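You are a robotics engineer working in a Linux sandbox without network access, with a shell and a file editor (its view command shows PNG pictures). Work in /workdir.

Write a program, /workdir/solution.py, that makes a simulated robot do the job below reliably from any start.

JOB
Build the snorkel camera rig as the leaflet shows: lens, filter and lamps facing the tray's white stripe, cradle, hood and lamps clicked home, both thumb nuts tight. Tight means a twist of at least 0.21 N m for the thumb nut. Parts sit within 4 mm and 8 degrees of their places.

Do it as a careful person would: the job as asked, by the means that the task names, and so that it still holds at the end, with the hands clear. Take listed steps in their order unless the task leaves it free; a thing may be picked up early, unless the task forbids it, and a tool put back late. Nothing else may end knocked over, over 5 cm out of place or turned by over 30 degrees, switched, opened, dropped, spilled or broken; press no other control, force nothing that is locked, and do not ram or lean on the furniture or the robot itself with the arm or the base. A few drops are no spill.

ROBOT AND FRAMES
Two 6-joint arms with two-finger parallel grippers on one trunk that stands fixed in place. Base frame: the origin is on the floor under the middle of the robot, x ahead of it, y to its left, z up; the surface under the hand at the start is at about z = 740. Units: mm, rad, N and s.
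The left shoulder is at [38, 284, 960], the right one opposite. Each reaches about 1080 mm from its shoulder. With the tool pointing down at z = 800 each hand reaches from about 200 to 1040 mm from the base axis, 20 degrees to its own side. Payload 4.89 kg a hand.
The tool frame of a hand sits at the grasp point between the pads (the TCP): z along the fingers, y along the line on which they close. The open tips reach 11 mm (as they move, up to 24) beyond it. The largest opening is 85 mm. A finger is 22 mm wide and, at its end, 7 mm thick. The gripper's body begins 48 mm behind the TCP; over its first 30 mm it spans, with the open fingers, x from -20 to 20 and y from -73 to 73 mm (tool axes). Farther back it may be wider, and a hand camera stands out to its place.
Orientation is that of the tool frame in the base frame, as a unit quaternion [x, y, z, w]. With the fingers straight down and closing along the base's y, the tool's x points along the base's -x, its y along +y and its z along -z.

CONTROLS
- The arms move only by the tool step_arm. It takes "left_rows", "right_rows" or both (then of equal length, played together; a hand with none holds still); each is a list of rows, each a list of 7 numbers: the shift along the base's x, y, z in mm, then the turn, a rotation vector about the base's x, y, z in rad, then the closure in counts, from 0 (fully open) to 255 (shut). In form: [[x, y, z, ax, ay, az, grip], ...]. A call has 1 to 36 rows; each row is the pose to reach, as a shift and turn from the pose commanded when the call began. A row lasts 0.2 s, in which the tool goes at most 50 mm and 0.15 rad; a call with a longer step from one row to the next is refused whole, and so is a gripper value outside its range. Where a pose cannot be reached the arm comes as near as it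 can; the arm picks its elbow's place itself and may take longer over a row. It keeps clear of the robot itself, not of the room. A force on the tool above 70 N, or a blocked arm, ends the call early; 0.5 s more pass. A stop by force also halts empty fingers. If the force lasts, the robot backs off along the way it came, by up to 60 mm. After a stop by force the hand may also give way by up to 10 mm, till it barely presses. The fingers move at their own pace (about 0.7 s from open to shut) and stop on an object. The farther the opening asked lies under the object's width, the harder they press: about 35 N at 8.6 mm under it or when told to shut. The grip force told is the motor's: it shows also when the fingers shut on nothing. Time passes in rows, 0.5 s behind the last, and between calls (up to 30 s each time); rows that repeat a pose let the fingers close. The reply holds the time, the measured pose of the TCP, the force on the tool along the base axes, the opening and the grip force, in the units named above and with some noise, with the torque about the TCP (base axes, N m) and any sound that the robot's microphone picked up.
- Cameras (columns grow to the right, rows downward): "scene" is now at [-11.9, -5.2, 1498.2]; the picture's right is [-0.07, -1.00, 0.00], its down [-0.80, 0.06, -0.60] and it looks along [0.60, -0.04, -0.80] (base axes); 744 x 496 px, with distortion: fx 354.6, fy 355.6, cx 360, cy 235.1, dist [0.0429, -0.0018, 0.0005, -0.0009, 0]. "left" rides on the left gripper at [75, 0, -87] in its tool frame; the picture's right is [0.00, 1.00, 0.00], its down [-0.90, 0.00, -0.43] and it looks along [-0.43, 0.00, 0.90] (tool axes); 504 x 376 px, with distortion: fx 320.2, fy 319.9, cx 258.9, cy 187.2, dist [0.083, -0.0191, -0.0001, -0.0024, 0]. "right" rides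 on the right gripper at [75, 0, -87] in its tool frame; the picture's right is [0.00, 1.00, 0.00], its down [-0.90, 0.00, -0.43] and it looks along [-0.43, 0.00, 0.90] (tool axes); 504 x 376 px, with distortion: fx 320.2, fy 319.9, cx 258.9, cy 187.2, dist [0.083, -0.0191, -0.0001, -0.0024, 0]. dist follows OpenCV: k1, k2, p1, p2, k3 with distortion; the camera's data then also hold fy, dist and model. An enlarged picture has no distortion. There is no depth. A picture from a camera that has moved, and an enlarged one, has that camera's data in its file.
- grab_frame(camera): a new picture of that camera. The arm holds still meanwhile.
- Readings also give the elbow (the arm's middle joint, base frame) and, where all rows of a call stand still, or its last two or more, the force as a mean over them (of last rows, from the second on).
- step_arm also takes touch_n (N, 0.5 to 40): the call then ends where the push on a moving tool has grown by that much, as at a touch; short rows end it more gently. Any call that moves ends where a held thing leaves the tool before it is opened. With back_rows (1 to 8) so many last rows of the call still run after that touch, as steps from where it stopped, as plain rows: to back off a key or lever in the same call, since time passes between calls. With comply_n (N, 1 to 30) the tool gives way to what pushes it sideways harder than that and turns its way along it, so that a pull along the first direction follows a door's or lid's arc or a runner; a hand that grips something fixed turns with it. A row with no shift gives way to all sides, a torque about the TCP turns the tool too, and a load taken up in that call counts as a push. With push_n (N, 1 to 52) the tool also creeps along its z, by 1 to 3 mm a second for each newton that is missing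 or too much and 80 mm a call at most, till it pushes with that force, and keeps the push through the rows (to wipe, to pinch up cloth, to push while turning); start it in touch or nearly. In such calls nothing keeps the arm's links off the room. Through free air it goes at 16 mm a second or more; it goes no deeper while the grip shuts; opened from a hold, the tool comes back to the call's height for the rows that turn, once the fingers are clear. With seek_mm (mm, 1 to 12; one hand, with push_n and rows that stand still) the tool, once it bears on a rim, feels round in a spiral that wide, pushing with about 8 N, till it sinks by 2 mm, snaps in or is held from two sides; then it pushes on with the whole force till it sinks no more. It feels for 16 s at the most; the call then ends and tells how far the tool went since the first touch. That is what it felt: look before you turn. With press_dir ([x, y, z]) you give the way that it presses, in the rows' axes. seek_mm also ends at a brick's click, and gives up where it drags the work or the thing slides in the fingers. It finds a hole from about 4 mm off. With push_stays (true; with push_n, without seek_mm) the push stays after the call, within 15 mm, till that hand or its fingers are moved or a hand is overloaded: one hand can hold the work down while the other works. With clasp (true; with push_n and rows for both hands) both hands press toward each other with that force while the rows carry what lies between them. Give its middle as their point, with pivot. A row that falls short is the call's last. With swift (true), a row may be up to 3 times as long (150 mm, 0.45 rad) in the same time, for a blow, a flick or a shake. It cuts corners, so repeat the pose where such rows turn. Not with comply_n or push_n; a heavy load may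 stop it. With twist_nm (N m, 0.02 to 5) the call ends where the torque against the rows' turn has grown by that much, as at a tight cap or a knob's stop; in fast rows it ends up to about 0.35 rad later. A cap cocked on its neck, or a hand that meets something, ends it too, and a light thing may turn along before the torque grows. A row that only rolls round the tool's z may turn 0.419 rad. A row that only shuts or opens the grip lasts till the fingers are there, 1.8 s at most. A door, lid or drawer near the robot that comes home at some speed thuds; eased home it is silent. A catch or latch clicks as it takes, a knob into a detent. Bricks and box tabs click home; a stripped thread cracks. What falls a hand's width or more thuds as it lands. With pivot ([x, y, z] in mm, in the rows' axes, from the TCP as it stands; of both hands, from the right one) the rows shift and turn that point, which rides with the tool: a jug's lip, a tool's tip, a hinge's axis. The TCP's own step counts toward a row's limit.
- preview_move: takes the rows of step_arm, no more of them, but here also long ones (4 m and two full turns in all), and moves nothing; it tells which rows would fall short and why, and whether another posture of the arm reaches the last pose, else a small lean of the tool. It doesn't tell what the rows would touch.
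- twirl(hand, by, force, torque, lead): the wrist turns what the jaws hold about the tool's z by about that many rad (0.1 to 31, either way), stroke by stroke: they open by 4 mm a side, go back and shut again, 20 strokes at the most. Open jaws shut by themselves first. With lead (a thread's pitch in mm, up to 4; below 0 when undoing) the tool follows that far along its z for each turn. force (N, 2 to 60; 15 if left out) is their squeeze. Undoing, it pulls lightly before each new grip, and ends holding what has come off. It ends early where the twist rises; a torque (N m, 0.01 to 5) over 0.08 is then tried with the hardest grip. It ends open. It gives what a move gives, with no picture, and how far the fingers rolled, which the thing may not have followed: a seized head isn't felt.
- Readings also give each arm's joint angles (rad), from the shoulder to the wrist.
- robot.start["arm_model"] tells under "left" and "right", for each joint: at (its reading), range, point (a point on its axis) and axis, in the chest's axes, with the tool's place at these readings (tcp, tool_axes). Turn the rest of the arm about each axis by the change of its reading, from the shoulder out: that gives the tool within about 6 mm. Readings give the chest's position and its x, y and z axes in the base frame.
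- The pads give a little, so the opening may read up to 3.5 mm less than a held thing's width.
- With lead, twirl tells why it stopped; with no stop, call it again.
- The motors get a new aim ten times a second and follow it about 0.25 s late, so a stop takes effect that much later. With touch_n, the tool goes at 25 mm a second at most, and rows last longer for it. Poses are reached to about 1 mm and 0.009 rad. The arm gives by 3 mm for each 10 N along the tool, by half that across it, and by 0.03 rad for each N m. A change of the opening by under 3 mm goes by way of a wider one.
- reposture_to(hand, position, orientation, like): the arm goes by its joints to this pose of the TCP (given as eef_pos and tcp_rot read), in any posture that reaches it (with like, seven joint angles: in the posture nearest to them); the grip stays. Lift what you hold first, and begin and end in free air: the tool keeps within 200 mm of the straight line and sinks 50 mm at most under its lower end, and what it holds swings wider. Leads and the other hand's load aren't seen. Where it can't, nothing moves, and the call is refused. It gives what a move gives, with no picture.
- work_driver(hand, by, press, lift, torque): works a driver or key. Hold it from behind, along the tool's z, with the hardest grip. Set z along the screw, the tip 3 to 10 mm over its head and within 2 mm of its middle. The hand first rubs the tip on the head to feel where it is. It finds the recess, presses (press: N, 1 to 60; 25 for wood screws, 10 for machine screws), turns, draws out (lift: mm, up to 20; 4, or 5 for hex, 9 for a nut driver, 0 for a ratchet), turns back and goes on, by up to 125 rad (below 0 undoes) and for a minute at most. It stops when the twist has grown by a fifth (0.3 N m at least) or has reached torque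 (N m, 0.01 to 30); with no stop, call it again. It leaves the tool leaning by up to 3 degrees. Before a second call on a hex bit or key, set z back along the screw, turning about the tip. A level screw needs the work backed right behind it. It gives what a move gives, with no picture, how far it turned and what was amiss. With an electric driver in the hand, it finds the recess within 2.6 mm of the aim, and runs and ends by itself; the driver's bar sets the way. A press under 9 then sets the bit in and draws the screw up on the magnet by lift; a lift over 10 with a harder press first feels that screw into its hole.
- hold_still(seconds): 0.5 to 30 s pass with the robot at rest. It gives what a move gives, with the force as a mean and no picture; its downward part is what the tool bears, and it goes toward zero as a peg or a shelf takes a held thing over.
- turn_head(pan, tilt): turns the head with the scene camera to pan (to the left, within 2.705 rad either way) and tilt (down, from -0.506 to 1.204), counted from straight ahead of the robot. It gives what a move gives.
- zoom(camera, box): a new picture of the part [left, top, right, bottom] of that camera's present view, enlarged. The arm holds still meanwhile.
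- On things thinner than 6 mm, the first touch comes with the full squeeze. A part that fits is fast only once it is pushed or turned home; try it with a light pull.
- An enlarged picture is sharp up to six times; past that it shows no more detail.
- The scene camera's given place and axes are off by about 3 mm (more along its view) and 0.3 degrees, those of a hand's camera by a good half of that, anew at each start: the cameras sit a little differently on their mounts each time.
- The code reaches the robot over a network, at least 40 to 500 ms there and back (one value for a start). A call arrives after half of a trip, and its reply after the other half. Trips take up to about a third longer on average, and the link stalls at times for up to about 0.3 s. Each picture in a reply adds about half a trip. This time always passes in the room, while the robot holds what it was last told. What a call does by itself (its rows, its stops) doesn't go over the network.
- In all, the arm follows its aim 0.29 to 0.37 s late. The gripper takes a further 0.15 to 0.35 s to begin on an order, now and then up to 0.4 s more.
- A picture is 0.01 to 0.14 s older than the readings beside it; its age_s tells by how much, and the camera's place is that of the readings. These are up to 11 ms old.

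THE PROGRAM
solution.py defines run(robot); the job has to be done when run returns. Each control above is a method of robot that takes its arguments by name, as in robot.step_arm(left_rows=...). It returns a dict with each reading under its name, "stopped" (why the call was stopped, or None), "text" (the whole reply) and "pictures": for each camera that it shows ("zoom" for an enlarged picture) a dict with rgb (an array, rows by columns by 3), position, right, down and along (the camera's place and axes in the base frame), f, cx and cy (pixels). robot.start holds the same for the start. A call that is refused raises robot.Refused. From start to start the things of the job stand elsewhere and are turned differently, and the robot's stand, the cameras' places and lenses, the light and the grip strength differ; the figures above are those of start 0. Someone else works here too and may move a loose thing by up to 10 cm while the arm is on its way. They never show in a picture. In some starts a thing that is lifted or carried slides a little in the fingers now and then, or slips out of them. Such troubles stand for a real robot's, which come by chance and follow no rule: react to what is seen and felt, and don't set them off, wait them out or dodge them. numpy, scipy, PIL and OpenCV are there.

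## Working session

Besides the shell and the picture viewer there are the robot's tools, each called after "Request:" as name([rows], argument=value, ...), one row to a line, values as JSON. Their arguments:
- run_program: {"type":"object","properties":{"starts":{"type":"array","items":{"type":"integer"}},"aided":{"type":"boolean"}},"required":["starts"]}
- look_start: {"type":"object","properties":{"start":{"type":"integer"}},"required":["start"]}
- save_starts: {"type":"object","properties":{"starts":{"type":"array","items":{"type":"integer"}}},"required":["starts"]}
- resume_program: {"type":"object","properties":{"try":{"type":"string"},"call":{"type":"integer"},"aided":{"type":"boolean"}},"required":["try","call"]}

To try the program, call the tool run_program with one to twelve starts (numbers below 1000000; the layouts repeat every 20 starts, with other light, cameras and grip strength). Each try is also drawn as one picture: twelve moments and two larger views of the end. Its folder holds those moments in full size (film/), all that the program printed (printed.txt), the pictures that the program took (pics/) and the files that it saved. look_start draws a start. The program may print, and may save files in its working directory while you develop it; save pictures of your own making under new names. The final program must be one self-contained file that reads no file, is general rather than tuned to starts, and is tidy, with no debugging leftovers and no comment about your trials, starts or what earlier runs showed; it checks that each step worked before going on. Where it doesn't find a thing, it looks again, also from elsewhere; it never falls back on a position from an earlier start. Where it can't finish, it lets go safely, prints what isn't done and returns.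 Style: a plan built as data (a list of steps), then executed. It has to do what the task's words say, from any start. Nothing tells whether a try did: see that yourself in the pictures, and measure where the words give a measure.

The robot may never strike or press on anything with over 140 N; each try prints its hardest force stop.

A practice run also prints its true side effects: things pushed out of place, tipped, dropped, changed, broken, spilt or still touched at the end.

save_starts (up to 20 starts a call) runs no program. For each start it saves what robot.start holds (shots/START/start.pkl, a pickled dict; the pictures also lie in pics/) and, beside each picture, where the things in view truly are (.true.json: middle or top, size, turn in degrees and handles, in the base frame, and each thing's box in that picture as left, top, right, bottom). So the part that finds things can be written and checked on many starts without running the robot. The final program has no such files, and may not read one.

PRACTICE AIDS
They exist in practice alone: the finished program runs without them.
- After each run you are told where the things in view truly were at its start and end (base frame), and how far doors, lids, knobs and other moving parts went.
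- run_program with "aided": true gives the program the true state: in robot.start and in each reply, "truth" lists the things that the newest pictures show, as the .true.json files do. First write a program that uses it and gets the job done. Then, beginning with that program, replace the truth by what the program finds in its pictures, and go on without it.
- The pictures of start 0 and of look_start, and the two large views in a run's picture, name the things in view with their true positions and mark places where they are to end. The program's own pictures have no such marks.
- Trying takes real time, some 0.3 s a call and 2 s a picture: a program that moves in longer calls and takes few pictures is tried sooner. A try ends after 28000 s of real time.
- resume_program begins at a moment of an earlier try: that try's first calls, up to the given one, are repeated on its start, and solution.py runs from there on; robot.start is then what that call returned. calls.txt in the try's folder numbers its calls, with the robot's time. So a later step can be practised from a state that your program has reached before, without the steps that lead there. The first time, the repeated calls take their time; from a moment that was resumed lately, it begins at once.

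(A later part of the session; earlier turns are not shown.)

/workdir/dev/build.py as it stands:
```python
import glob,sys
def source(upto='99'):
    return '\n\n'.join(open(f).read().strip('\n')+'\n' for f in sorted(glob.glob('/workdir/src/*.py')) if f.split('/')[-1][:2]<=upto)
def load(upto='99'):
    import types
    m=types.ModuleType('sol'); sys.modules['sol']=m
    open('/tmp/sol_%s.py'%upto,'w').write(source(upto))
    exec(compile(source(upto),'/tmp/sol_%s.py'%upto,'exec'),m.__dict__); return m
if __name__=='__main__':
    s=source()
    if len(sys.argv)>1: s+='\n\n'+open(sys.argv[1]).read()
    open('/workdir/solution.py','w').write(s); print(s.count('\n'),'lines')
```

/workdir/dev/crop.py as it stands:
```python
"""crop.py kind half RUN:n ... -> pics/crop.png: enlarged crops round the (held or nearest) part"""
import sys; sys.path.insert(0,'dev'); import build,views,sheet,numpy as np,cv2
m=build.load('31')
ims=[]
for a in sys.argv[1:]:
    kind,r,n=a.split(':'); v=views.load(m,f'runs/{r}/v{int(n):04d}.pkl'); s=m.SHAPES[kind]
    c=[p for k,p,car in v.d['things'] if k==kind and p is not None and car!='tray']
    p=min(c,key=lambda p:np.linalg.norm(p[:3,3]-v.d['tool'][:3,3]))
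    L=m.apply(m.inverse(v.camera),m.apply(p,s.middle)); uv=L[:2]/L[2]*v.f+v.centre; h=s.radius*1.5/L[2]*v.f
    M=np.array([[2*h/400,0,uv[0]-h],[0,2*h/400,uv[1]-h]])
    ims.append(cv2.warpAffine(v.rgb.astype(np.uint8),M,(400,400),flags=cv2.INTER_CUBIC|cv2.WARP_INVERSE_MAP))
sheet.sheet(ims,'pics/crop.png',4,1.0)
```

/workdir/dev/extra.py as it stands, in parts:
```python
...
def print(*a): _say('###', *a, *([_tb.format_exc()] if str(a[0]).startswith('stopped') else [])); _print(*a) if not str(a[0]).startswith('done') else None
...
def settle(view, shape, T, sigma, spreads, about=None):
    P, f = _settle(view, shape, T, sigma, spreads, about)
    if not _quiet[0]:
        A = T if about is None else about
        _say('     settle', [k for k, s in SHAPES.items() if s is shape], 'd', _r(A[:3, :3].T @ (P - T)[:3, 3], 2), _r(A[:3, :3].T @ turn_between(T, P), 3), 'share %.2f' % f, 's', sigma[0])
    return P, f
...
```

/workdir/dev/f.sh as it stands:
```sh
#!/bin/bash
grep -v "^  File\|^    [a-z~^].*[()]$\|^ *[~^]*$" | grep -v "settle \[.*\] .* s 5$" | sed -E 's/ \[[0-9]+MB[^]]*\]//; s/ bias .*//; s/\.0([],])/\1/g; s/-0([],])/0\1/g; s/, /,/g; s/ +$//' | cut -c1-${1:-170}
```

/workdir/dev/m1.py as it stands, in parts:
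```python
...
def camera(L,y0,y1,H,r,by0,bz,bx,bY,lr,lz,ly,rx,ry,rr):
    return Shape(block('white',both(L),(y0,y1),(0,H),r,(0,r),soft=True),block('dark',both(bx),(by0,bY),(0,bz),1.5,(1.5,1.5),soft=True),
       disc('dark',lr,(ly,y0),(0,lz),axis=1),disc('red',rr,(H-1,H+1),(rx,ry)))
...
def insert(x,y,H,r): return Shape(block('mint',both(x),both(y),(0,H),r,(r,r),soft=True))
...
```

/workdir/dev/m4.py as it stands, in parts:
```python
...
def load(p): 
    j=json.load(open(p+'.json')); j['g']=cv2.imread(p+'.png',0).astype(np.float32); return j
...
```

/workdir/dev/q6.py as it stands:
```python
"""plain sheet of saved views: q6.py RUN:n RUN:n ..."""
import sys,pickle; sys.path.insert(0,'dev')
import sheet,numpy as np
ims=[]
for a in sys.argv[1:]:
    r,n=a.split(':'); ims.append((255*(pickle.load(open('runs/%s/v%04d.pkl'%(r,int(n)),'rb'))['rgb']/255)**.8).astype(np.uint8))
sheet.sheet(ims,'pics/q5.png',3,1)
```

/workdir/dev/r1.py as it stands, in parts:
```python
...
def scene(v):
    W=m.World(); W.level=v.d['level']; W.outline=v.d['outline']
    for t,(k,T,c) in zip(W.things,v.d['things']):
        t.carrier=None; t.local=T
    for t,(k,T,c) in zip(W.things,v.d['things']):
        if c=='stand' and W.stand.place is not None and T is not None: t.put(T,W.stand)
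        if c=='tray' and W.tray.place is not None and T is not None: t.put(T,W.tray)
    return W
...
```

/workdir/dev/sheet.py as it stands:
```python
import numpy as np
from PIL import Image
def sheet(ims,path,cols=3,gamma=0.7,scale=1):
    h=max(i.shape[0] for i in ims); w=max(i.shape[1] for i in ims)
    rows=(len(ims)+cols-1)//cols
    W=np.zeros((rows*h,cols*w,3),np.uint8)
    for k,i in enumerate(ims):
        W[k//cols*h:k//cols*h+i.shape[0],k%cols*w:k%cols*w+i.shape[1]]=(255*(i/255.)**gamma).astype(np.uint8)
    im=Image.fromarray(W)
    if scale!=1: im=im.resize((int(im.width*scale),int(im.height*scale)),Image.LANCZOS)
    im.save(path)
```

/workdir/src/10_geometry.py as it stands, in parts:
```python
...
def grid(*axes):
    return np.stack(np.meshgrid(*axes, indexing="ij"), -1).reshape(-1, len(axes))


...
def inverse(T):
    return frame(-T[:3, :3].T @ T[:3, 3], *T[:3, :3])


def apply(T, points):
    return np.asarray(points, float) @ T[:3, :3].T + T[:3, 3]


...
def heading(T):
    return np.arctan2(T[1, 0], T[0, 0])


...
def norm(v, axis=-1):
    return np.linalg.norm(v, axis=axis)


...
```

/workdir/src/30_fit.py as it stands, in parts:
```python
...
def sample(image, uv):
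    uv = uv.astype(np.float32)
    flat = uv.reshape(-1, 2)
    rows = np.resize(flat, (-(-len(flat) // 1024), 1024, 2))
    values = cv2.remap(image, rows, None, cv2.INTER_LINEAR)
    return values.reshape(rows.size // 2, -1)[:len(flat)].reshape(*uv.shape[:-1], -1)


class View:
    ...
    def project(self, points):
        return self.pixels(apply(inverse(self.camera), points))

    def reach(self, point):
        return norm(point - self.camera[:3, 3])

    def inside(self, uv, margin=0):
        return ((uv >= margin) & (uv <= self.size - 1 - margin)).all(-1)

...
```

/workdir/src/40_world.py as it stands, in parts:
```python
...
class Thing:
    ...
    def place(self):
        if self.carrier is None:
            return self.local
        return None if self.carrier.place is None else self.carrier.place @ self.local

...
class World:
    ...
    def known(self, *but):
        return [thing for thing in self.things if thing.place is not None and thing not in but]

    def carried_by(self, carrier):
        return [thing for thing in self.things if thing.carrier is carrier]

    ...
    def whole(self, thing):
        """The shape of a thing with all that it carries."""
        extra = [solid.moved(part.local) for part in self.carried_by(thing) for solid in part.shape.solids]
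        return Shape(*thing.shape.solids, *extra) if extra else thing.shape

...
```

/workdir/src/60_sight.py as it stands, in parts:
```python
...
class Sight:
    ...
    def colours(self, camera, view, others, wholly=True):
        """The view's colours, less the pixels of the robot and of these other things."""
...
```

```bash
cd /workdir && export OMP_NUM_THREADS=1 && cat dev/r1.py | head -40; cat dev/r9.py; grep -n "look locate" runs/029_start12/log.txt | sed -n 3,9p | cut -c1-30; cat src/30_fit.py
```

```text
"""all locate views: prior-settled share / colour score, vs truth"""
import sys,glob; sys.path.insert(0,'dev')
import build,views,data,numpy as np
m=build.load()
def scene(v):
    W=m.World(); W.level=v.d['level']; W.outline=v.d['outline']
    for t,(k,T,c) in zip(W.things,v.d['things']):
        t.carrier=None; t.local=T
    for t,(k,T,c) in zip(W.things,v.d['things']):
        if c=='stand' and W.stand.place is not None and T is not None: t.put(T,W.stand)
        if c=='tray' and W.tray.place is not None and T is not None: t.put(T,W.tray)
    return W
def target(run,v):
    n=int(v.name[1:]); L=open('runs/%s/log.txt'%run).read().split('\n')
    i=[k for k,l in enumerate(L) if l.startswith('  %d look'%n)][0]
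    j=[k for k in range(i) if L[k].startswith('> '+v.d['why'])][-1]
    w=L[j].split(); return w[3] if len(w)>3 and w[3][0]!='[' else None
def nearest(W,v,kind):
    c=v.at_height(v.size/2,760)
    return min([t for t in W.things if t.kind==kind and t.place is not None and (t.carrier is None)],key=lambda t:m.norm(t.place[:2,3]-c[:2]),default=None)
if __name__=='__main__':
  for run in sys.argv[1:]:
    S=m.Sight(None,None,None)
    for v in views.run(m,run):
        if v.d['why']!='locate': continue
        W=S.world=scene(v); k=target(run,v); t=nearest(W,v,k)
        if t is None or k=='tray': continue
        sh=W.whole(t); c=S.colours(v.d['side'],v,W.known(t,*W.carried_by(t)))
        sp=np.array([3,2,1.2,.7])*max(v.reach(t.place[:3,3])/v.f,.6)
        T,share=m.settle([v],sh,t.place,(4,4,0,0,0,.1),sp); (sc,),(ar,)=c.score(sh,T[None])
        print(run[4:],v.name,k,'d %.1f share %.2f col %.2f sum %.2f'%(m.distance_moved(sh,T,t.place),share,sc/ar,sc/ar+3*share),flush=True)
"""replay inspect (+ salvage planning with 's'): r9.py kinds [s] RUN..."""
import sys,re,time; sys.path.insert(0,'dev')
import r1,views,numpy as np,types
m=r1.m
def groups(run):
    L=open('runs/%s/log.txt'%run).read().split('\n')
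    for i,l in enumerate(L):
        if l.startswith('> inspect'):
            ns=[]
            for x in L[i+1:]:
                g=re.match(r'  (\d+) look inspect',x)
                if g: ns.append(int(g[1]))
                if x.startswith('    round'): break
            g=re.match(r'    round (\[.*?\])',x)
            if g and ns: yield l.split()[2],ns,np.array(eval(g[1]))
NAME={'camera':'snorkel'}
class Stop(Exception): pass
def setup(run,kind,ns,target):
    V=[views.load(m,'runs/%s/v%04d.pkl'%(run,n)) for n in ns]
    W=r1.scene(V[0]); B=m.Builder(types.SimpleNamespace(start={})); B.world.__dict__.update(W.__dict__); S=B.sight
    part=min([t for t in W.things if t.kind==kind],key=lambda t:0 if t.place is None else m.norm(t.place[:3,3]-target))
    it=iter(V); h=types.SimpleNamespace(side=V[0].d['side'],look=lambda:next(it)); n=[0]
    def face(*a): n[0]+=1; return n[0]<=len(V)
    S.face=face; S.nearer_hand=lambda T:h
    return B,part,V
if __name__=='__main__':
  for run in [a for a in sys.argv[2:] if a!='s']:
    for kind,ns,target in groups(run):
        if sys.argv[1]!='all' and kind not in sys.argv[1]: continue
        B,part,V=setup(run,kind,ns,target); t0=time.time(); ok=B.sight.inspect(part,target)
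        tr=[(t['centre'],t['yaw'],t['tilt']) for t in V[-1].d['truth'] or [] if NAME.get(kind,kind) in t['name'] and m.norm(np.array(t['centre'])-target)<150]
        print(run,ns[0],kind,ok,*([np.round(m.apply(part.place,part.shape.middle),1),np.round(part.place[2,:3],2),'UPSET' if part.upset else 'home'] if ok else []),tr,'%.0fs'%(time.time()-t0),flush=True)
        if ok and part.upset and 's' in sys.argv:
            def pick(p,c):
                T=c.place@c.grasp.tool; print('    pick',c.hand.side,'effort %.1f w %.1f play %.1f'%(c.effort,c.grasp.width,c.grasp.play),'tool up',np.round(T[2,:3],2),'in part',np.round(c.grasp.tool[:3,3]),np.round(c.grasp.tool[:3,2],1),end=' ')
                for g,(places,_) in enumerate(B.world.rests(p)):
                    e,P=m.handiest(m.Space(c.hand.side,B.world,p),p.kind,places,m.inverse(c.grasp.tool),0,[c.grasp.parting])
                    if e<np.inf: print('-> group',g,'effort %.1f'%e,np.round(P[2,:3]),'tool up',np.round((P@c.grasp.tool)[2,:3],2)); break
                raise Stop
            B.pick=pick; t0=time.time()
            try: print('    salvage',B.salvage(part))
            except Stop: pass
            print('    %.0fs'%(time.time()-t0))
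18:  13 look locate bias [0.2,
25:  17 look locate bias [-0.5
30:  19 look locate bias [-0.4
35:  21 look locate bias [-0.3
46:  27 look locate bias [0.0,
56:  33 look locate bias [-0.5
78:  50 look locate bias [0.1,
# ----------------------------------------------------------------------------
# Fitting shapes to the edges in pictures
# ----------------------------------------------------------------------------

def sample(image, uv):
    uv = uv.astype(np.float32)
    flat = uv.reshape(-1, 2)
    rows = np.resize(flat, (-(-len(flat) // 1024), 1024, 2))
    values = cv2.remap(image, rows, None, cv2.INTER_LINEAR)
    return values.reshape(rows.size // 2, -1)[:len(flat)].reshape(*uv.shape[:-1], -1)


class View:
    """An enlarged picture (these have no distortion) with its camera's pose."""

    def __init__(self, picture, mount=np.eye(4)):
        axes = np.column_stack([picture["right"], picture["down"], picture["along"]])
        self.told = frame(picture["position"], *Rotation.from_matrix(axes).as_matrix().T)
        self.camera = self.told @ mount
        self.rgb = np.asarray(picture["rgb"], np.float32)
        self.f, self.centre = picture["f"], np.array([picture["cx"], picture["cy"]]) - 0.5
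        self.size = np.array(self.rgb.shape[1::-1])
        self.fixtures, self.blockers = [], []   # the robot and the things that may hide a shape, as (shape, pose)
        self._slopes = {}

    def pixels(self, local):
        return self.f * local[..., :2] / np.maximum(local[..., 2:], 1) + self.centre

    def project(self, points):
        return self.pixels(apply(inverse(self.camera), points))

    def reach(self, point):
        return norm(point - self.camera[:3, 3])

    def inside(self, uv, margin=0):
        return ((uv >= margin) & (uv <= self.size - 1 - margin)).all(-1)

    def at_height(self, uv, z):
        flat = (np.asarray(uv, float) - self.centre) / self.f
        rays = np.concatenate([flat, np.ones_like(flat[..., :1])], -1) @ self.camera[:3, :3].T
        return self.camera[:3, 3] + rays * (z - self.camera[2, 3]) / np.minimum(rays[..., 2:], -1e-3)

    def silhouette(self, solid, T):
        mask = np.zeros(self.size[::-1], np.uint8)
        cv2.fillConvexPoly(mask, cv2.convexHull(self.project(apply(T, solid.corners)).clip(-2e4, 2e4).round().astype(np.int32)), 1)
        return cv2.dilate(mask, np.ones((3, 3))) > 0

    def shadow(self, capsules):
        mask = np.zeros(self.size[::-1], np.uint8)
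        for a, b, radius in capsules:
            points = apply(inverse(self.camera), np.vstack([a + radius * DIRECTIONS, b + radius * DIRECTIONS]))
            if (points[:, 2] > 20).any():
                cv2.fillConvexPoly(mask, cv2.convexHull(self.pixels(points[points[:, 2] > 20]).round().astype(np.int32)), 1)
        return mask > 0

    def blocked(self, points):
        """Which of these points (base frame) lie behind a known thing."""
        hidden = np.zeros(len(points), bool)
        eye = self.camera[:3, 3]
        rays = unit(points - eye)
        for shape, T in self.fixtures + self.blockers:
            near = norm(np.cross(rays, apply(T, shape.middle) - eye)) < shape.radius
            if near.any():
                hidden[near] |= shape.hides(apply(inverse(T), points[near]), apply(inverse(T), eye), 0.0)
        return hidden

    def edge_strength(self, uv, normals, blur):
        """How sharply the colour changes across (and not along) a line at these pixels: as such, and for its brightness."""
        if blur not in self._slopes:
            smooth = cv2.GaussianBlur(self.rgb, (0, 0), blur)
            self._slopes[blur] = [smooth] + [cv2.Sobel(smooth, -1, *order) * blur / 8 for order in ((1, 0), (0, 1))]
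        colour, du, dv = (sample(image, uv) for image in self._slopes[blur])
        nu, nv = normals[..., :1], normals[..., 1:]
        across, along = du * nu + dv * nv, du * nv - dv * nu
        return norm(across), np.maximum(norm(across / (colour + 25)) - norm(along / (colour + 25)), 0)

    def edges(self, shape, T, margin=4):
        """The shape's edge samples that this picture should show."""
        index = shape.outline(apply(inverse(T), self.camera[:3, 3]))
        points = apply(T, shape.points[index])
        return index[self.inside(self.project(points), margin) & ~self.blocked(points)]

    def edge_lines(self, shape, seen_as, index):
        """Pixels, their normals and their lengths in mm, of edge samples of a shape posed in the camera's frame."""
        local = apply(seen_as, shape.points[index])
        uv = self.pixels(local)
        along = self.pixels(local + 0.1 * shape.tangents[index] @ seen_as[:3, :3].T) - uv
        scale = local[:, 2] / self.f
        return uv, unit(along[:, ::-1] * (1, -1)), shape.lengths[index] * norm(along) * scale / 0.1, scale


class Match:
    """The picture's edges near those of a shape: for each sample, the peaks across its line."""

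    def __init__(self, view, shape, seen_as, reach):
        self.view, self.shape = view, shape
        self.index = view.edges(shape, view.camera @ seen_as)
        self.uv, self.normals, self.weight, self.scale = view.edge_lines(shape, seen_as, self.index)
        self.peaks = self.strength = np.zeros((0, 1))
        if len(self.index):
            span = int(np.clip(reach / np.median(self.scale), 2, 40)) + 1
            steps = np.arange(-span, span + 1.0)
            slope, contrast = view.edge_strength(self.uv[:, None] + steps[:, None] * self.normals[:, None], self.normals[:, None], 1.0)
            before, at, after, contrast = slope[:, :-2], slope[:, 1:-1], slope[:, 2:], contrast[:, 1:-1]
            is_peak = (at > before) & (at >= after)
            between = (before - after) / np.minimum(2 * (before - 2 * at + after), -1e-6)
            self.peaks = (steps[1:-1] + between * is_peak) * self.scale[:, None]
            self.strength = is_peak * contrast ** 2 / (contrast ** 2 + 0.04 ** 2)

    def offsets(self, seen_as):
        uv = self.view.pixels(apply(seen_as, self.shape.points[self.index]))
        return ((uv - self.uv) * self.normals).sum(1) * self.scale

    def pull(self, offsets, spread):
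        """For each sample: how far off its edge lies (mm), and how sure that is (0 to 1)."""
        gaps = self.peaks - offsets[:, None]
        odds = self.strength * np.exp(-0.5 * (gaps / np.maximum(spread, 0.6 * self.scale[:, None])) ** 2)
        total = odds.sum(1)
        return (odds * gaps).sum(1) / (total + 1e-9), total / (total + 0.15)


def fit(sightings, sigma, spreads=(1.6, 0.9, 0.5, 0.3), start=None):
    """Finds the parameters x (prior: zero, with these sigmas) that best lay shapes on the pictures' edges.

    sightings(x) lists (view, shape, pose in the camera's frame). Returns x and the share of the edges found,
    in which those count extra that tell of the least certain parameter.
    """
    sigma = np.asarray(sigma, float)
    x = np.zeros(len(sigma)) if start is None else np.array(start, float)
    found = 0.0
    for spread in spreads:
        matches = [Match(*seen, 2.5 * spread + 0.5) for seen in sightings(x)]
        weight = np.concatenate([m.weight for m in matches])
        if weight.sum() < 10:
            return x, 0.0

        def offsets(x):
            return [m.offsets(seen[2]) for m, seen in zip(matches, sightings(x))]

        here = np.concatenate(offsets(x))
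        slopes = np.array([(np.concatenate(offsets(x + 1e-4 * d)) - here) / 1e-4 for d in np.eye(len(x))]).T
        for _ in range(5):
            gap, sure = np.concatenate([m.pull(o, spread) for m, o in zip(matches, offsets(x))], 1)
            weighted = slopes.T * weight * sure / (0.5 + spread) ** 2
            x = x + np.linalg.solve(weighted @ slopes + np.diag(sigma ** -2), weighted @ gap - x / sigma ** 2)
        overall, telling = weight @ sure / weight.sum(), slopes.T ** 2 * weight
        found = np.sqrt(overall * ((telling @ sure + overall / sigma ** 2) / (telling.sum(1) + sigma ** -2)).min())
    return x, found


def settle(views, shape, T, sigma, spreads, about=None):
    """Lays a shape on its edges; sigma is how far it may shift and turn, in its own frame or the given one."""
    about = T if about is None else about
    free = np.flatnonzero(sigma)

    def moved(x):
        return about @ pose(*(x @ np.eye(6)[free]).reshape(2, 3)) @ inverse(about) @ T

    x, found = fit(lambda x: [(view, shape, inverse(view.camera) @ moved(x)) for view in views], np.array(sigma)[free], spreads)
    return moved(x), found


def trace(view, shape, T, reach, turn):
    """The pose within a reach and a turn of T, on the same level, whose outline lies on the clearest edges."""
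    index = view.edges(shape, T, -np.inf)
    index = index[::len(index) // 100 + 1]
    normals = view.edge_lines(shape, inverse(view.camera) @ T, index)[1]
    shifts = np.arange(-reach, reach + 1, 5.0)
    scores, poses = [], []
    for angle in np.arange(-turn, turn, 5 / shape.radius):
        tried = T @ planar(grid(shifts, shifts, [angle]))
        uv = view.project(shape.points[index] @ tried[0, :3, :3].T + tried[:, None, :3, 3])
        strength = view.edge_strength(uv, normals, 2.0)[1] ** 2
        score = np.where(view.inside(uv, 4), strength / (strength + 0.02 ** 2), 0.5).mean(1)
        scores.append(score.max())
        poses.append(tried[score.argmax()])
    return poses[np.argmax(scores)]


def stitch(pictures):
    """One picture out of several enlarged ones of a camera that stood still."""
    f = pictures[0]["f"]
    spans = np.array([(np.array([(0, 0), p["rgb"].shape[1::-1]]) - (p["cx"], p["cy"])) * f / p["f"] for p in pictures])
    low, high = spans[:, 0].min(0), spans[:, 1].max(0)
    size = tuple((high - low).astype(int))
    total, weight = 0.0, 1e-9
    for picture, span in zip(pictures, spans):
        scale = f / picture["f"]
        warp = np.column_stack([np.eye(2) * scale, span[0] - low + (scale - 1) / 2])
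        inset = np.minimum.outer(*[np.minimum(np.arange(n), np.arange(n)[::-1]) for n in picture["rgb"].shape[:2]])
        share = cv2.warpAffine(inset.clip(0.01, 30).astype(np.float32) ** 2, warp, size)[..., None]
        total = total + share * cv2.warpAffine(picture["rgb"], warp, size, borderMode=cv2.BORDER_REPLICATE)
        weight = weight + share
    return dict(pictures[0], rgb=total / weight, cx=-low[0], cy=-low[1])
```

```bash
cd /workdir && export OMP_NUM_THREADS=1 && python dev/r1.py 029_start12 029_start101 029_start14 029_start119 | grep stand; python dev/q6.py 029_start12:128 029_start101:$(grep -B3 "nut has moved" runs/029_start101/log.txt | grep look | awk '{print $1}') 029_start109:$(grep -B3 "hood has moved" runs/029_start109/log.txt | grep look | awk '{print $1}'); for s in 13 101 106 109 119; do grep -B3 "has moved" runs/029_start$s/log.txt | dev/f.sh; done
```

```text
start12 v0128 stand d 2.4 share 0.48 col 0.26 sum 1.69
start12 v0139 stand d 2.8 share 0.54 col 0.29 sum 1.90
start12 v0183 stand d 0.3 share 0.65 col 1.25 sum 3.19
start101 v0074 stand d 2.9 share 0.45 col 1.10 sum 2.46
start101 v0122 stand d 0.7 share 0.72 col 1.62 sum 3.78
start14 v0074 stand d 1.3 share 0.58 col 0.96 sum 2.71
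start14 v0125 stand d 0.8 share 0.71 col 1.58 sum 3.69
start119 v0090 stand d 0.9 share 0.62 col 0.83 sum 2.70
start119 v0139 stand d 0.4 share 0.70 col 1.48 sum 3.59
> confirm left lamp
  389 look confirm
     settle ['lamp'] d [-0.09,0.36,0] [0,0,-0.001] share 0.10 s 1.0
### lamp: the lamp has moved
> confirm left nut
  365 look confirm
     settle ['nut'] d [-0.38,-0.23,0] [0,0,0] share 0.03 s 1.0
### nut: the nut has moved
> confirm right weight
  172 look confirm
     settle ['weight'] d [1.88,-1.25,0] [0,0,0] share 0.05 s 1.0
### weight: the weight has moved
  105 look locate
     settle ['hood'] d [-0.04,-0.04,0] [0,0,-0.001] share 0.60 s 1.0
    at [348.5,362.6,740.1,94]
### hood: the hood has moved
> confirm left cradle
  30 look confirm
     settle ['cradle'] d [0.49,0.52,0] [0,0,0.006] share 0.06 s 1.0
### cradle: the cradle has moved
```

View /workdir/pics/q5.png

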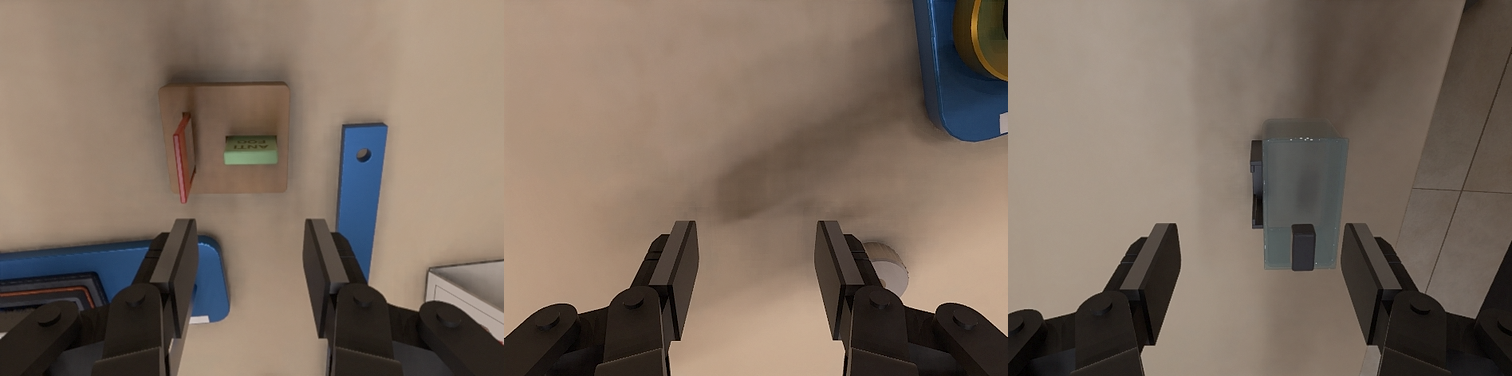

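```bash
cd /workdir && export OMP_NUM_THREADS=1 && cat > /tmp/t1.py <<'E'
import sys; sys.path.insert(0,'dev')
import r1,views,numpy as np,cv2
m=r1.m
for run,n in [('029_start12',128),('029_start12',139),('029_start119',90),('029_start14',74),('029_start101',74)]:
    v=views.load(m,f'runs/{run}/v{n:04d}.pkl'); S=m.Sight(None,None,None); W=S.world=r1.scene(v); t=W.stand
    c=S.colours(v.d['side'],v,W.known(t,*W.carried_by(t)))
    P=m.apply(t.place,m.grid(np.arange(-28,29,7.),(-10,-5,0,30,34),[18])); uv=v.project(P)
    sh=np.log(m.sample(v.rgb,uv)+12)-S.table_colour[v.d['side']]
    look=np.c_[sh.mean(1),sh[:,0]-sh[:,1],sh[:,2]-sh[:,1]]
    print(run,n,np.round(np.median(look,0),2),np.round(look.std(0),2))
    sp=np.array([3,2,1.2,.7])*max(v.reach(t.place[:3,3])/v.f,.6)
    for name,shape in (('whole',W.whole(t)),('alone',t.shape)):
        v.blockers=[(o.shape,o.place) for o in W.known(t,*(W.carried_by(t) if name=='whole' else []))]
        T,share=m.settle([v],shape,t.place,(4,4,0,0,0,.1),sp); print('   ',name,np.round(T[:3,3],1),round(np.degrees(m.heading(T)),1),'%.2f'%share)
E
python /tmp/t1.py
```

```text
029_start12 128 [-0.4   0.09 -0.06] [0.17 0.1  0.06]
    whole [659.  131.9 740.9] -90.1 0.48
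    alone [656.6 131.9 740.9] -90.1 0.72
029_start12 139 [-0.4   0.09 -0.06] [0.21 0.1  0.07]
    whole [659.4 132.1 740.9] -90.0 0.54
    alone [656.8 132.1 740.9] -90.0 0.71
029_start119 90 [-0.25  0.1  -0.1 ] [0.14 0.13 0.04]
    whole [724.  336.3 740.7] -119.3 0.62
    alone [724.2 336.2 740.7] -119.2 0.74
029_start14 74 [-0.28  0.1  -0.09] [0.16 0.12 0.05]
    whole [682.8 411.  740.7] -113.7 0.58
    alone [683.2 410.8 740.7] -113.5 0.72
029_start101 74 [-0.26  0.1  -0.1 ] [0.15 0.11 0.03]
    whole [724.4 447.  740.3] -100.8 0.45
    alone [722.7 447.4 740.3] -100.6 0.76
```

```bash
cd /workdir && export OMP_NUM_THREADS=1 && python - <<'E'
import re
for run in ['029_start105','029_start103']:
    L=open(f'/workdir/runs/{run}/log.txt').read().split('\n'); cur=None; o=[]
    for l in L:
        if l.startswith('> pick'): cur=l.split()[2]
        g=re.match(r'  (\d+) look (confirm|measure_hold)',l)
        if g and cur in('grip','float','insert','bar'): o.append(f'{cur}:{run}:{g[1]}')
    print(' '.join(o))
E
```

```text
insert:029_start105:73 insert:029_start105:79 insert:029_start105:90 grip:029_start105:198 grip:029_start105:205 grip:029_start105:223 grip:029_start105:229 bar:029_start105:245 bar:029_start105:253 bar:029_start105:255 float:029_start105:271 float:029_start105:278 float:029_start105:294 float:029_start105:316 float:029_start105:319 float:029_start105:327 float:029_start105:344 float:029_start105:351
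insert:029_start103:76 insert:029_start103:82 grip:029_start103:197 grip:029_start103:203 grip:029_start103:222 grip:029_start103:229 bar:029_start103:248 bar:029_start103:255 float:029_start103:271 float:029_start103:278 float:029_start103:294 float:029_start103:301
```

```bash
cd /workdir && export OMP_NUM_THREADS=1 && sed -i "s/4,1.0)/4,0.7)/" dev/crop.py && python dev/crop.py grip:029_start105:198 grip:029_start105:205 float:029_start105:278 float:029_start105:351 insert:029_start105:73 insert:029_start105:79 insert:029_start103:82 bar:029_start103:255
```

```text
(no output)
```

View /workdir/pics/crop.png

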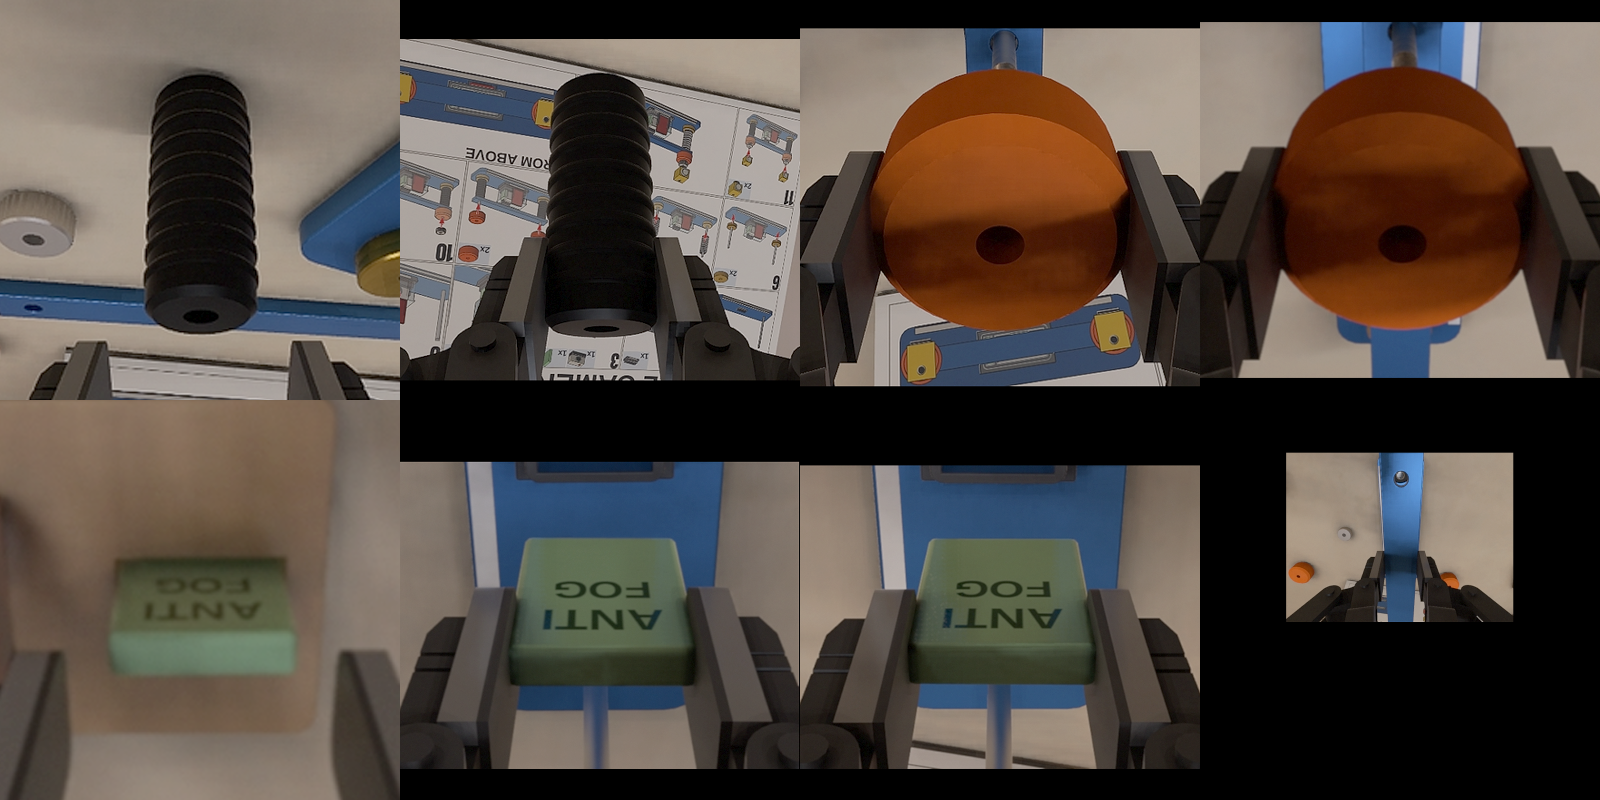

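```bash
cd /workdir && export OMP_NUM_THREADS=1 && grep -A12 "^> inspect insert" runs/028_start7/log.txt | grep "look inspect" | awk '{print $1}' | tr '\n' ' '; grep -l "inspect insert" runs/*/log.txt; cat > /tmp/t2.py <<'E'
import sys; sys.path.insert(0,'dev')
import r1,views,numpy as np,cv2,sheet,glob
m=r1.m
ims=[]
for run in ['029_start103','029_start105','029_start101','029_start14','029_start2']:
  for f in sorted(glob.glob(f'runs/{run}/v*.pkl'))[:22]:
    v=views.load(m,f); T=[p for k,p,c in v.d['things'] if k=='insert'][0]
    e=m.apply(m.inverse(T),v.camera[:3,3]); s=np.sign(e[0])
    if abs(e[0])/m.norm(e)<0.3 or m.norm(e)>330: continue
    P=m.apply(T,m.grid(np.arange(42,-2,-0.2),s*np.arange(-18,18,0.2),[4*s])[:,::-1]); uv=v.project(P)
    if not v.inside(uv).all(): continue
    im=m.sample(v.rgb,uv).reshape(220,180,3).astype(np.uint8).copy(); cv2.putText(im,'%+d %s'%(s,v.d['why'][:8]),(2,214),0,.5,(255,255,0)); ims.append(im)
sheet.sheet(ims[:24],'pics/crop.png',8,0.7)
E
python /tmp/t2.py
```

```text
101 103 105 127 129 131 runs/026_start4/log.txt
runs/027_start6/log.txt
runs/028_start7/log.txt
```

View /workdir/pics/crop.png

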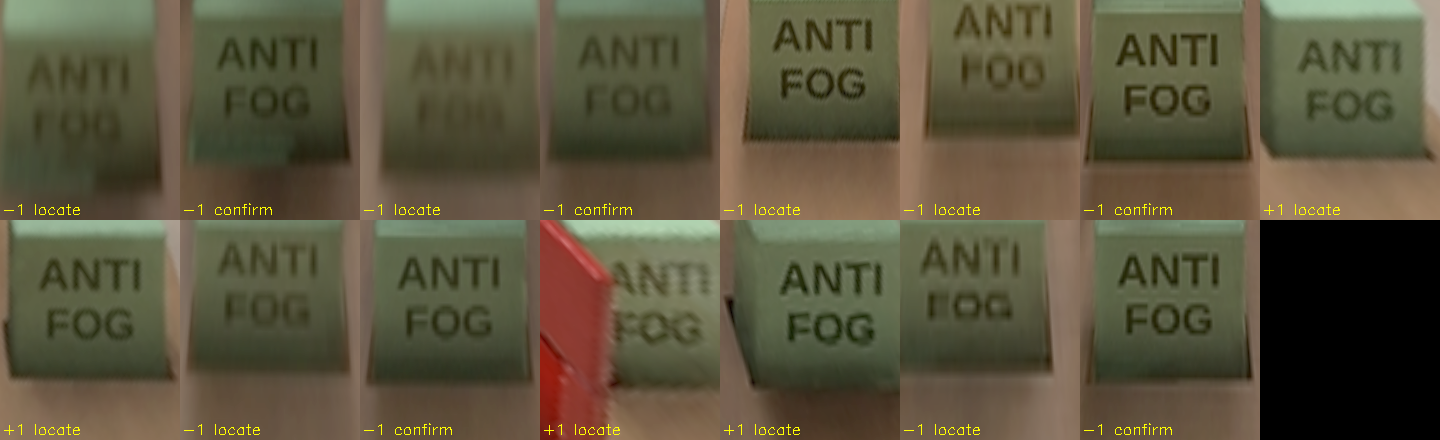

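```bash
cd /workdir && export OMP_NUM_THREADS=1 && cp -r src dev/src_029 && cat dev/ed.py && sed -n 1,249p src/10_geometry.py
```

```text
def edit(p,*pairs):
    s=open(p).read()
    for a,b in pairs:
        if isinstance(a,tuple):
            i=s.index(a[0]); j=s.index(a[1],i) if a[1] else len(s); s=s[:i]+b+s[j:]
        else:
            assert s.count(a)==1,(p,a,s.count(a)); s=s.replace(a,b)
    open(p,'w').write(s)
import itertools
from collections import Counter
from contextlib import suppress
from dataclasses import dataclass, replace
from functools import cached_property, lru_cache, partial

import cv2
import numpy as np
from scipy.spatial import ConvexHull, cKDTree
from scipy.spatial.transform import Rotation


class Trouble(Exception):
    """Something did not go as it should."""


class Stuck(Exception):
    """The job can't be carried on."""


# ----------------------------------------------------------------------------
# Poses (4 x 4 matrices; mm and rad)
# ----------------------------------------------------------------------------

X, Y, Z = np.eye(3)
CUBE_TURNS = Rotation.create_group("O")


def pose(shift=(0, 0, 0), turn=(0, 0, 0)):
    T = np.eye(4)
    T[:3, :3] = cv2.Rodrigues(np.array(turn, float))[0]
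    T[:3, 3] = shift
    return T


def frame(origin, x, y, z):
    T = np.eye(4)
    T[:3] = np.column_stack([x, y, z, origin])
    return T


def grid(*axes):
    return np.stack(np.meshgrid(*axes, indexing="ij"), -1).reshape(-1, len(axes))


def planar(moves):
    """Poses for rows of (x, y, turn about z)."""
    poses = np.tile(np.eye(4), (len(moves), 1, 1))
    poses[:, :2, 3] = moves[:, :2]
    poses[:, 0, 0] = poses[:, 1, 1] = np.cos(moves[:, 2])
    poses[:, 1, 0] = np.sin(moves[:, 2])
    poses[:, 0, 1] = -poses[:, 1, 0]
    return poses


def spatial(shifts, turns):
    """Poses for rows of shifts and as many Rotations."""
    poses = np.tile(np.eye(4), (len(turns), 1, 1))
    poses[:, :3, 3], poses[:, :3, :3] = shifts, turns.as_matrix()
    return poses


def inverse(T):
    return frame(-T[:3, :3].T @ T[:3, 3], *T[:3, :3])


def apply(T, points):
    return np.asarray(points, float) @ T[:3, :3].T + T[:3, 3]


def shifted(T, by):
    return pose(by) @ T


def turn_between(A, B):
    """Rotation vector, in base axes, that takes pose A to pose B."""
    return Rotation.from_matrix(B[:3, :3] @ A[:3, :3].T).as_rotvec()


def heading(T):
    return np.arctan2(T[1, 0], T[0, 0])


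def wrap(angle):
    return (angle + np.pi) % (2 * np.pi) - np.pi


def norm(v, axis=-1):
    return np.linalg.norm(v, axis=axis)


def unit(v):
    return v / (norm(v)[..., None] + 1e-12)


# ----------------------------------------------------------------------------
# Shapes: unions of convex solids, less their hollows
# ----------------------------------------------------------------------------

class Solid:
    """A convex solid with a paint, and sample points along its edges."""

    def __init__(self, corners, paint, hollow=False, spacing=1.5):
        hull = ConvexHull(corners)
        self.corners, self.paint, self.hollow = corners, paint, hollow
        self.facets, self.normals = hull.simplices, hull.equations[:, :3]
        self.planes = np.unique(hull.equations.round(5) + 0.0, axis=0)
        i, k = np.nonzero(hull.neighbors > np.arange(len(hull.simplices))[:, None])
        sides = np.stack([self.normals[i], self.normals[hull.neighbors[i, k]]], 1)
        ends = np.stack([hull.simplices[i, (k + 1) % 3], hull.simplices[i, (k + 2) % 3]], 1)
        bent = (sides[:, 0] * sides[:, 1]).sum(1) < 0.9999
        sides, ends = sides[bent], ends[bent]
        along = corners[ends[:, 1]] - corners[ends[:, 0]]
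        count = np.maximum(1, (norm(along) / spacing).round()).astype(int)
        edge = np.repeat(np.arange(len(ends)), count)
        self.ends = ends[edge]
        self.share = np.concatenate([(np.arange(n) + 0.5) / n for n in count])[:, None]
        self.points = corners[self.ends[:, 0]] + self.share * along[edge]
        self.tangents, self.lengths = unit(along)[edge], (norm(along) / count)[edge]
        self.sides = -sides[edge] if hollow else sides[edge]
        self.crease = (self.sides[:, 0] * self.sides[:, 1]).sum(1) < 0.8

    def moved(self, T):
        return Solid(apply(T, self.corners), self.paint, self.hollow)

    def span(self, starts, eye, grow):
        """Where the lines from the starts (0) to the eye (1) enter and leave the solid."""
        height = starts @ self.planes[:, :3].T + self.planes[:, 3] - grow
        rise = (eye - starts) @ self.planes[:, :3].T + 1e-9
        at = -height / rise
        return np.where(rise < 0, at, 0).max(1).clip(0), np.where(rise > 0, at, 1).min(1).clip(None, 1)

    def scatter(self, count):
        """Evenly spread points on the surface, with their normals and the area that each stands for."""
        a, b, c = self.corners[self.facets].transpose(1, 0, 2)
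        areas = np.cumsum(norm(np.cross(b - a, c - a)) / 2)
        k = np.arange(count) + 0.5
        facet = np.searchsorted(areas, k / count * areas[-1])
        out, across = np.sqrt(k * 0.7548777 % 1)[:, None], (k * 0.5698403 % 1)[:, None]
        points = a[facet] + out * ((b - a)[facet] + across * (c - b)[facet])
        return points, self.normals[facet] * (-1 if self.hollow else 1), np.full(count, areas[-1] / count)

    def distance(self, points):
        return (points @ self.planes[:, :3].T + self.planes[:, 3]).max(-1)


def block(paint, x, y, z, radius=0.0, bevel=(0, 0), soft=False, axis=2, **more):
    """A box over the ranges x, y, z, its edges along the axis rounded, its two ends bevelled or soft."""
    ranges = np.roll([x, y, z], 2 - axis, 0).astype(float)
    middle, half = ranges.mean(1), np.ptp(ranges, axis=1) / 2
    steps = 1 if radius == 0 else 4 if radius < 3.5 else 7 if radius < 12 else 10
    corners = []
    for sign, size in zip((-1, 1), bevel):
        for slope in np.linspace(0, np.pi / 2, 1 if size == 0 else 4 if soft else 2):
            inset, level = size * (1 - np.cos(slope)), sign * (half[2] - size * (1 - np.sin(slope)))
            r = max(radius - inset, 0)
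            for quarter, towards in enumerate([(1, 1), (-1, 1), (-1, -1), (1, -1)]):
                for a in (quarter + np.linspace(0, 1, steps)) * np.pi / 2:
                    rim = (half[:2] - inset - r) * towards + r * np.array([np.cos(a), np.sin(a)])
                    corners.append([*rim, level])
    return Solid(np.roll(middle + corners, axis - 2, 1), paint, **more)


def disc(paint, radius, span, at=(0, 0), axis=2, **more):
    """A cylinder along the axis; `at` is its place in the two other coordinates."""
    ranges = [(c - radius, c + radius) for c in at]
    ranges.insert(axis, span)
    return block(paint, *ranges, radius=radius, axis=axis, **more)


def both(half, middle=0.0):
    return middle - half, middle + half


DIRECTIONS = unit(np.array([d for d in itertools.product(range(-2, 3), repeat=3) if np.abs(d).max() == 2], float))


class Shape:
    def __init__(self, *solids):
        self.solids = solids
        self.filled = [s for s in solids if not s.hollow]
        self.hollows = [s for s in solids if s.hollow]
        self.corners = np.vstack([s.corners for s in self.filled])
        self.low, self.high = self.corners.min(0), self.corners.max(0)
        self.middle, self.half = (self.low + self.high) / 2, (self.high - self.low) / 2
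        self.radius = norm(self.corners - self.middle).max()
        for name in ("points", "tangents", "lengths", "sides", "crease"):
            setattr(self, name, np.concatenate([getattr(s, name) for s in solids]))

    def hides(self, points, eye, slack=0.15):
        """Which points the shape hides from the eye (all in the shape's frame)."""
        hidden = np.zeros(len(points), bool)
        gaps = [s.span(points, eye, slack) for s in self.hollows]
        for solid in self.filled:
            enter, leave = solid.span(points, eye, -slack)
            through = enter < leave
            for gap_enter, gap_leave in gaps:
                through &= ~((gap_enter <= enter) & (leave <= gap_leave))
            hidden |= through
        return hidden

    def outline(self, eye):
        """Indices of the edge samples that show from the eye, as creases or as contours."""
        facing = np.einsum("nkd,nd->nk", self.sides, eye - self.points) > 0
        drawn = np.flatnonzero(np.where(self.crease, facing.any(1), facing[:, 0] != facing[:, 1]))
        return drawn[~self.hides(self.points[drawn], eye)]

    @cached_property
    def skin(self):
        """Points on the surface in mixed order, their paints, and the area that each shows towards DIRECTIONS."""
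        counts = np.array([np.clip(12 * np.sqrt(s.scatter(1)[2][0]), 200, 1500) for s in self.solids])
        counts = (counts * min(1, 6000 / counts.sum())).astype(int)
        points, normals, areas = map(np.concatenate, zip(*[s.scatter(n) for s, n in zip(self.solids, counts)]))
        paints = np.repeat([s.paint for s in self.solids], counts)
        real = self.holds(points - 0.05 * normals) & ~self.holds(points + 0.05 * normals)
        order = np.random.default_rng(0).permutation(np.flatnonzero(real))
        points, paints = points[order], paints[order]
        shown = np.maximum(DIRECTIONS @ normals[order].T, 0) * areas[order]
        for direction, area in zip(DIRECTIONS, shown):
            area[area > 0] *= ~self.hides(points[area > 0], self.middle + 2000 * direction)
        return points, paints, shown.astype(np.float32)

    @cached_property
    def cloud(self):
        """Points some 4 mm apart on the surface."""
        points = np.vstack([self.points, self.skin[0]])
        return points[np.unique((points / 4).round(), axis=0, return_index=True)[1]]

    def bottom(self, T):
        return apply(T, self.corners)[:, 2].min()

    def top(self, T):
        return apply(T, self.corners)[:, 2].max()

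    def turned(self, T, turn):
        """The pose T, turned about the shape's middle and its own axes."""
        return T @ pose(self.middle, turn) @ pose(-self.middle)

    def holds(self, points):
        return (self.distance(points) < 0) & np.all([s.distance(points) > 0 for s in self.hollows], 0)

    def distance(self, points):
        return np.min([s.distance(points) for s in self.filled], 0)


def distance_moved(shape, A, B):
    return norm(apply(A, shape.corners) - apply(B, shape.corners)).max()
```

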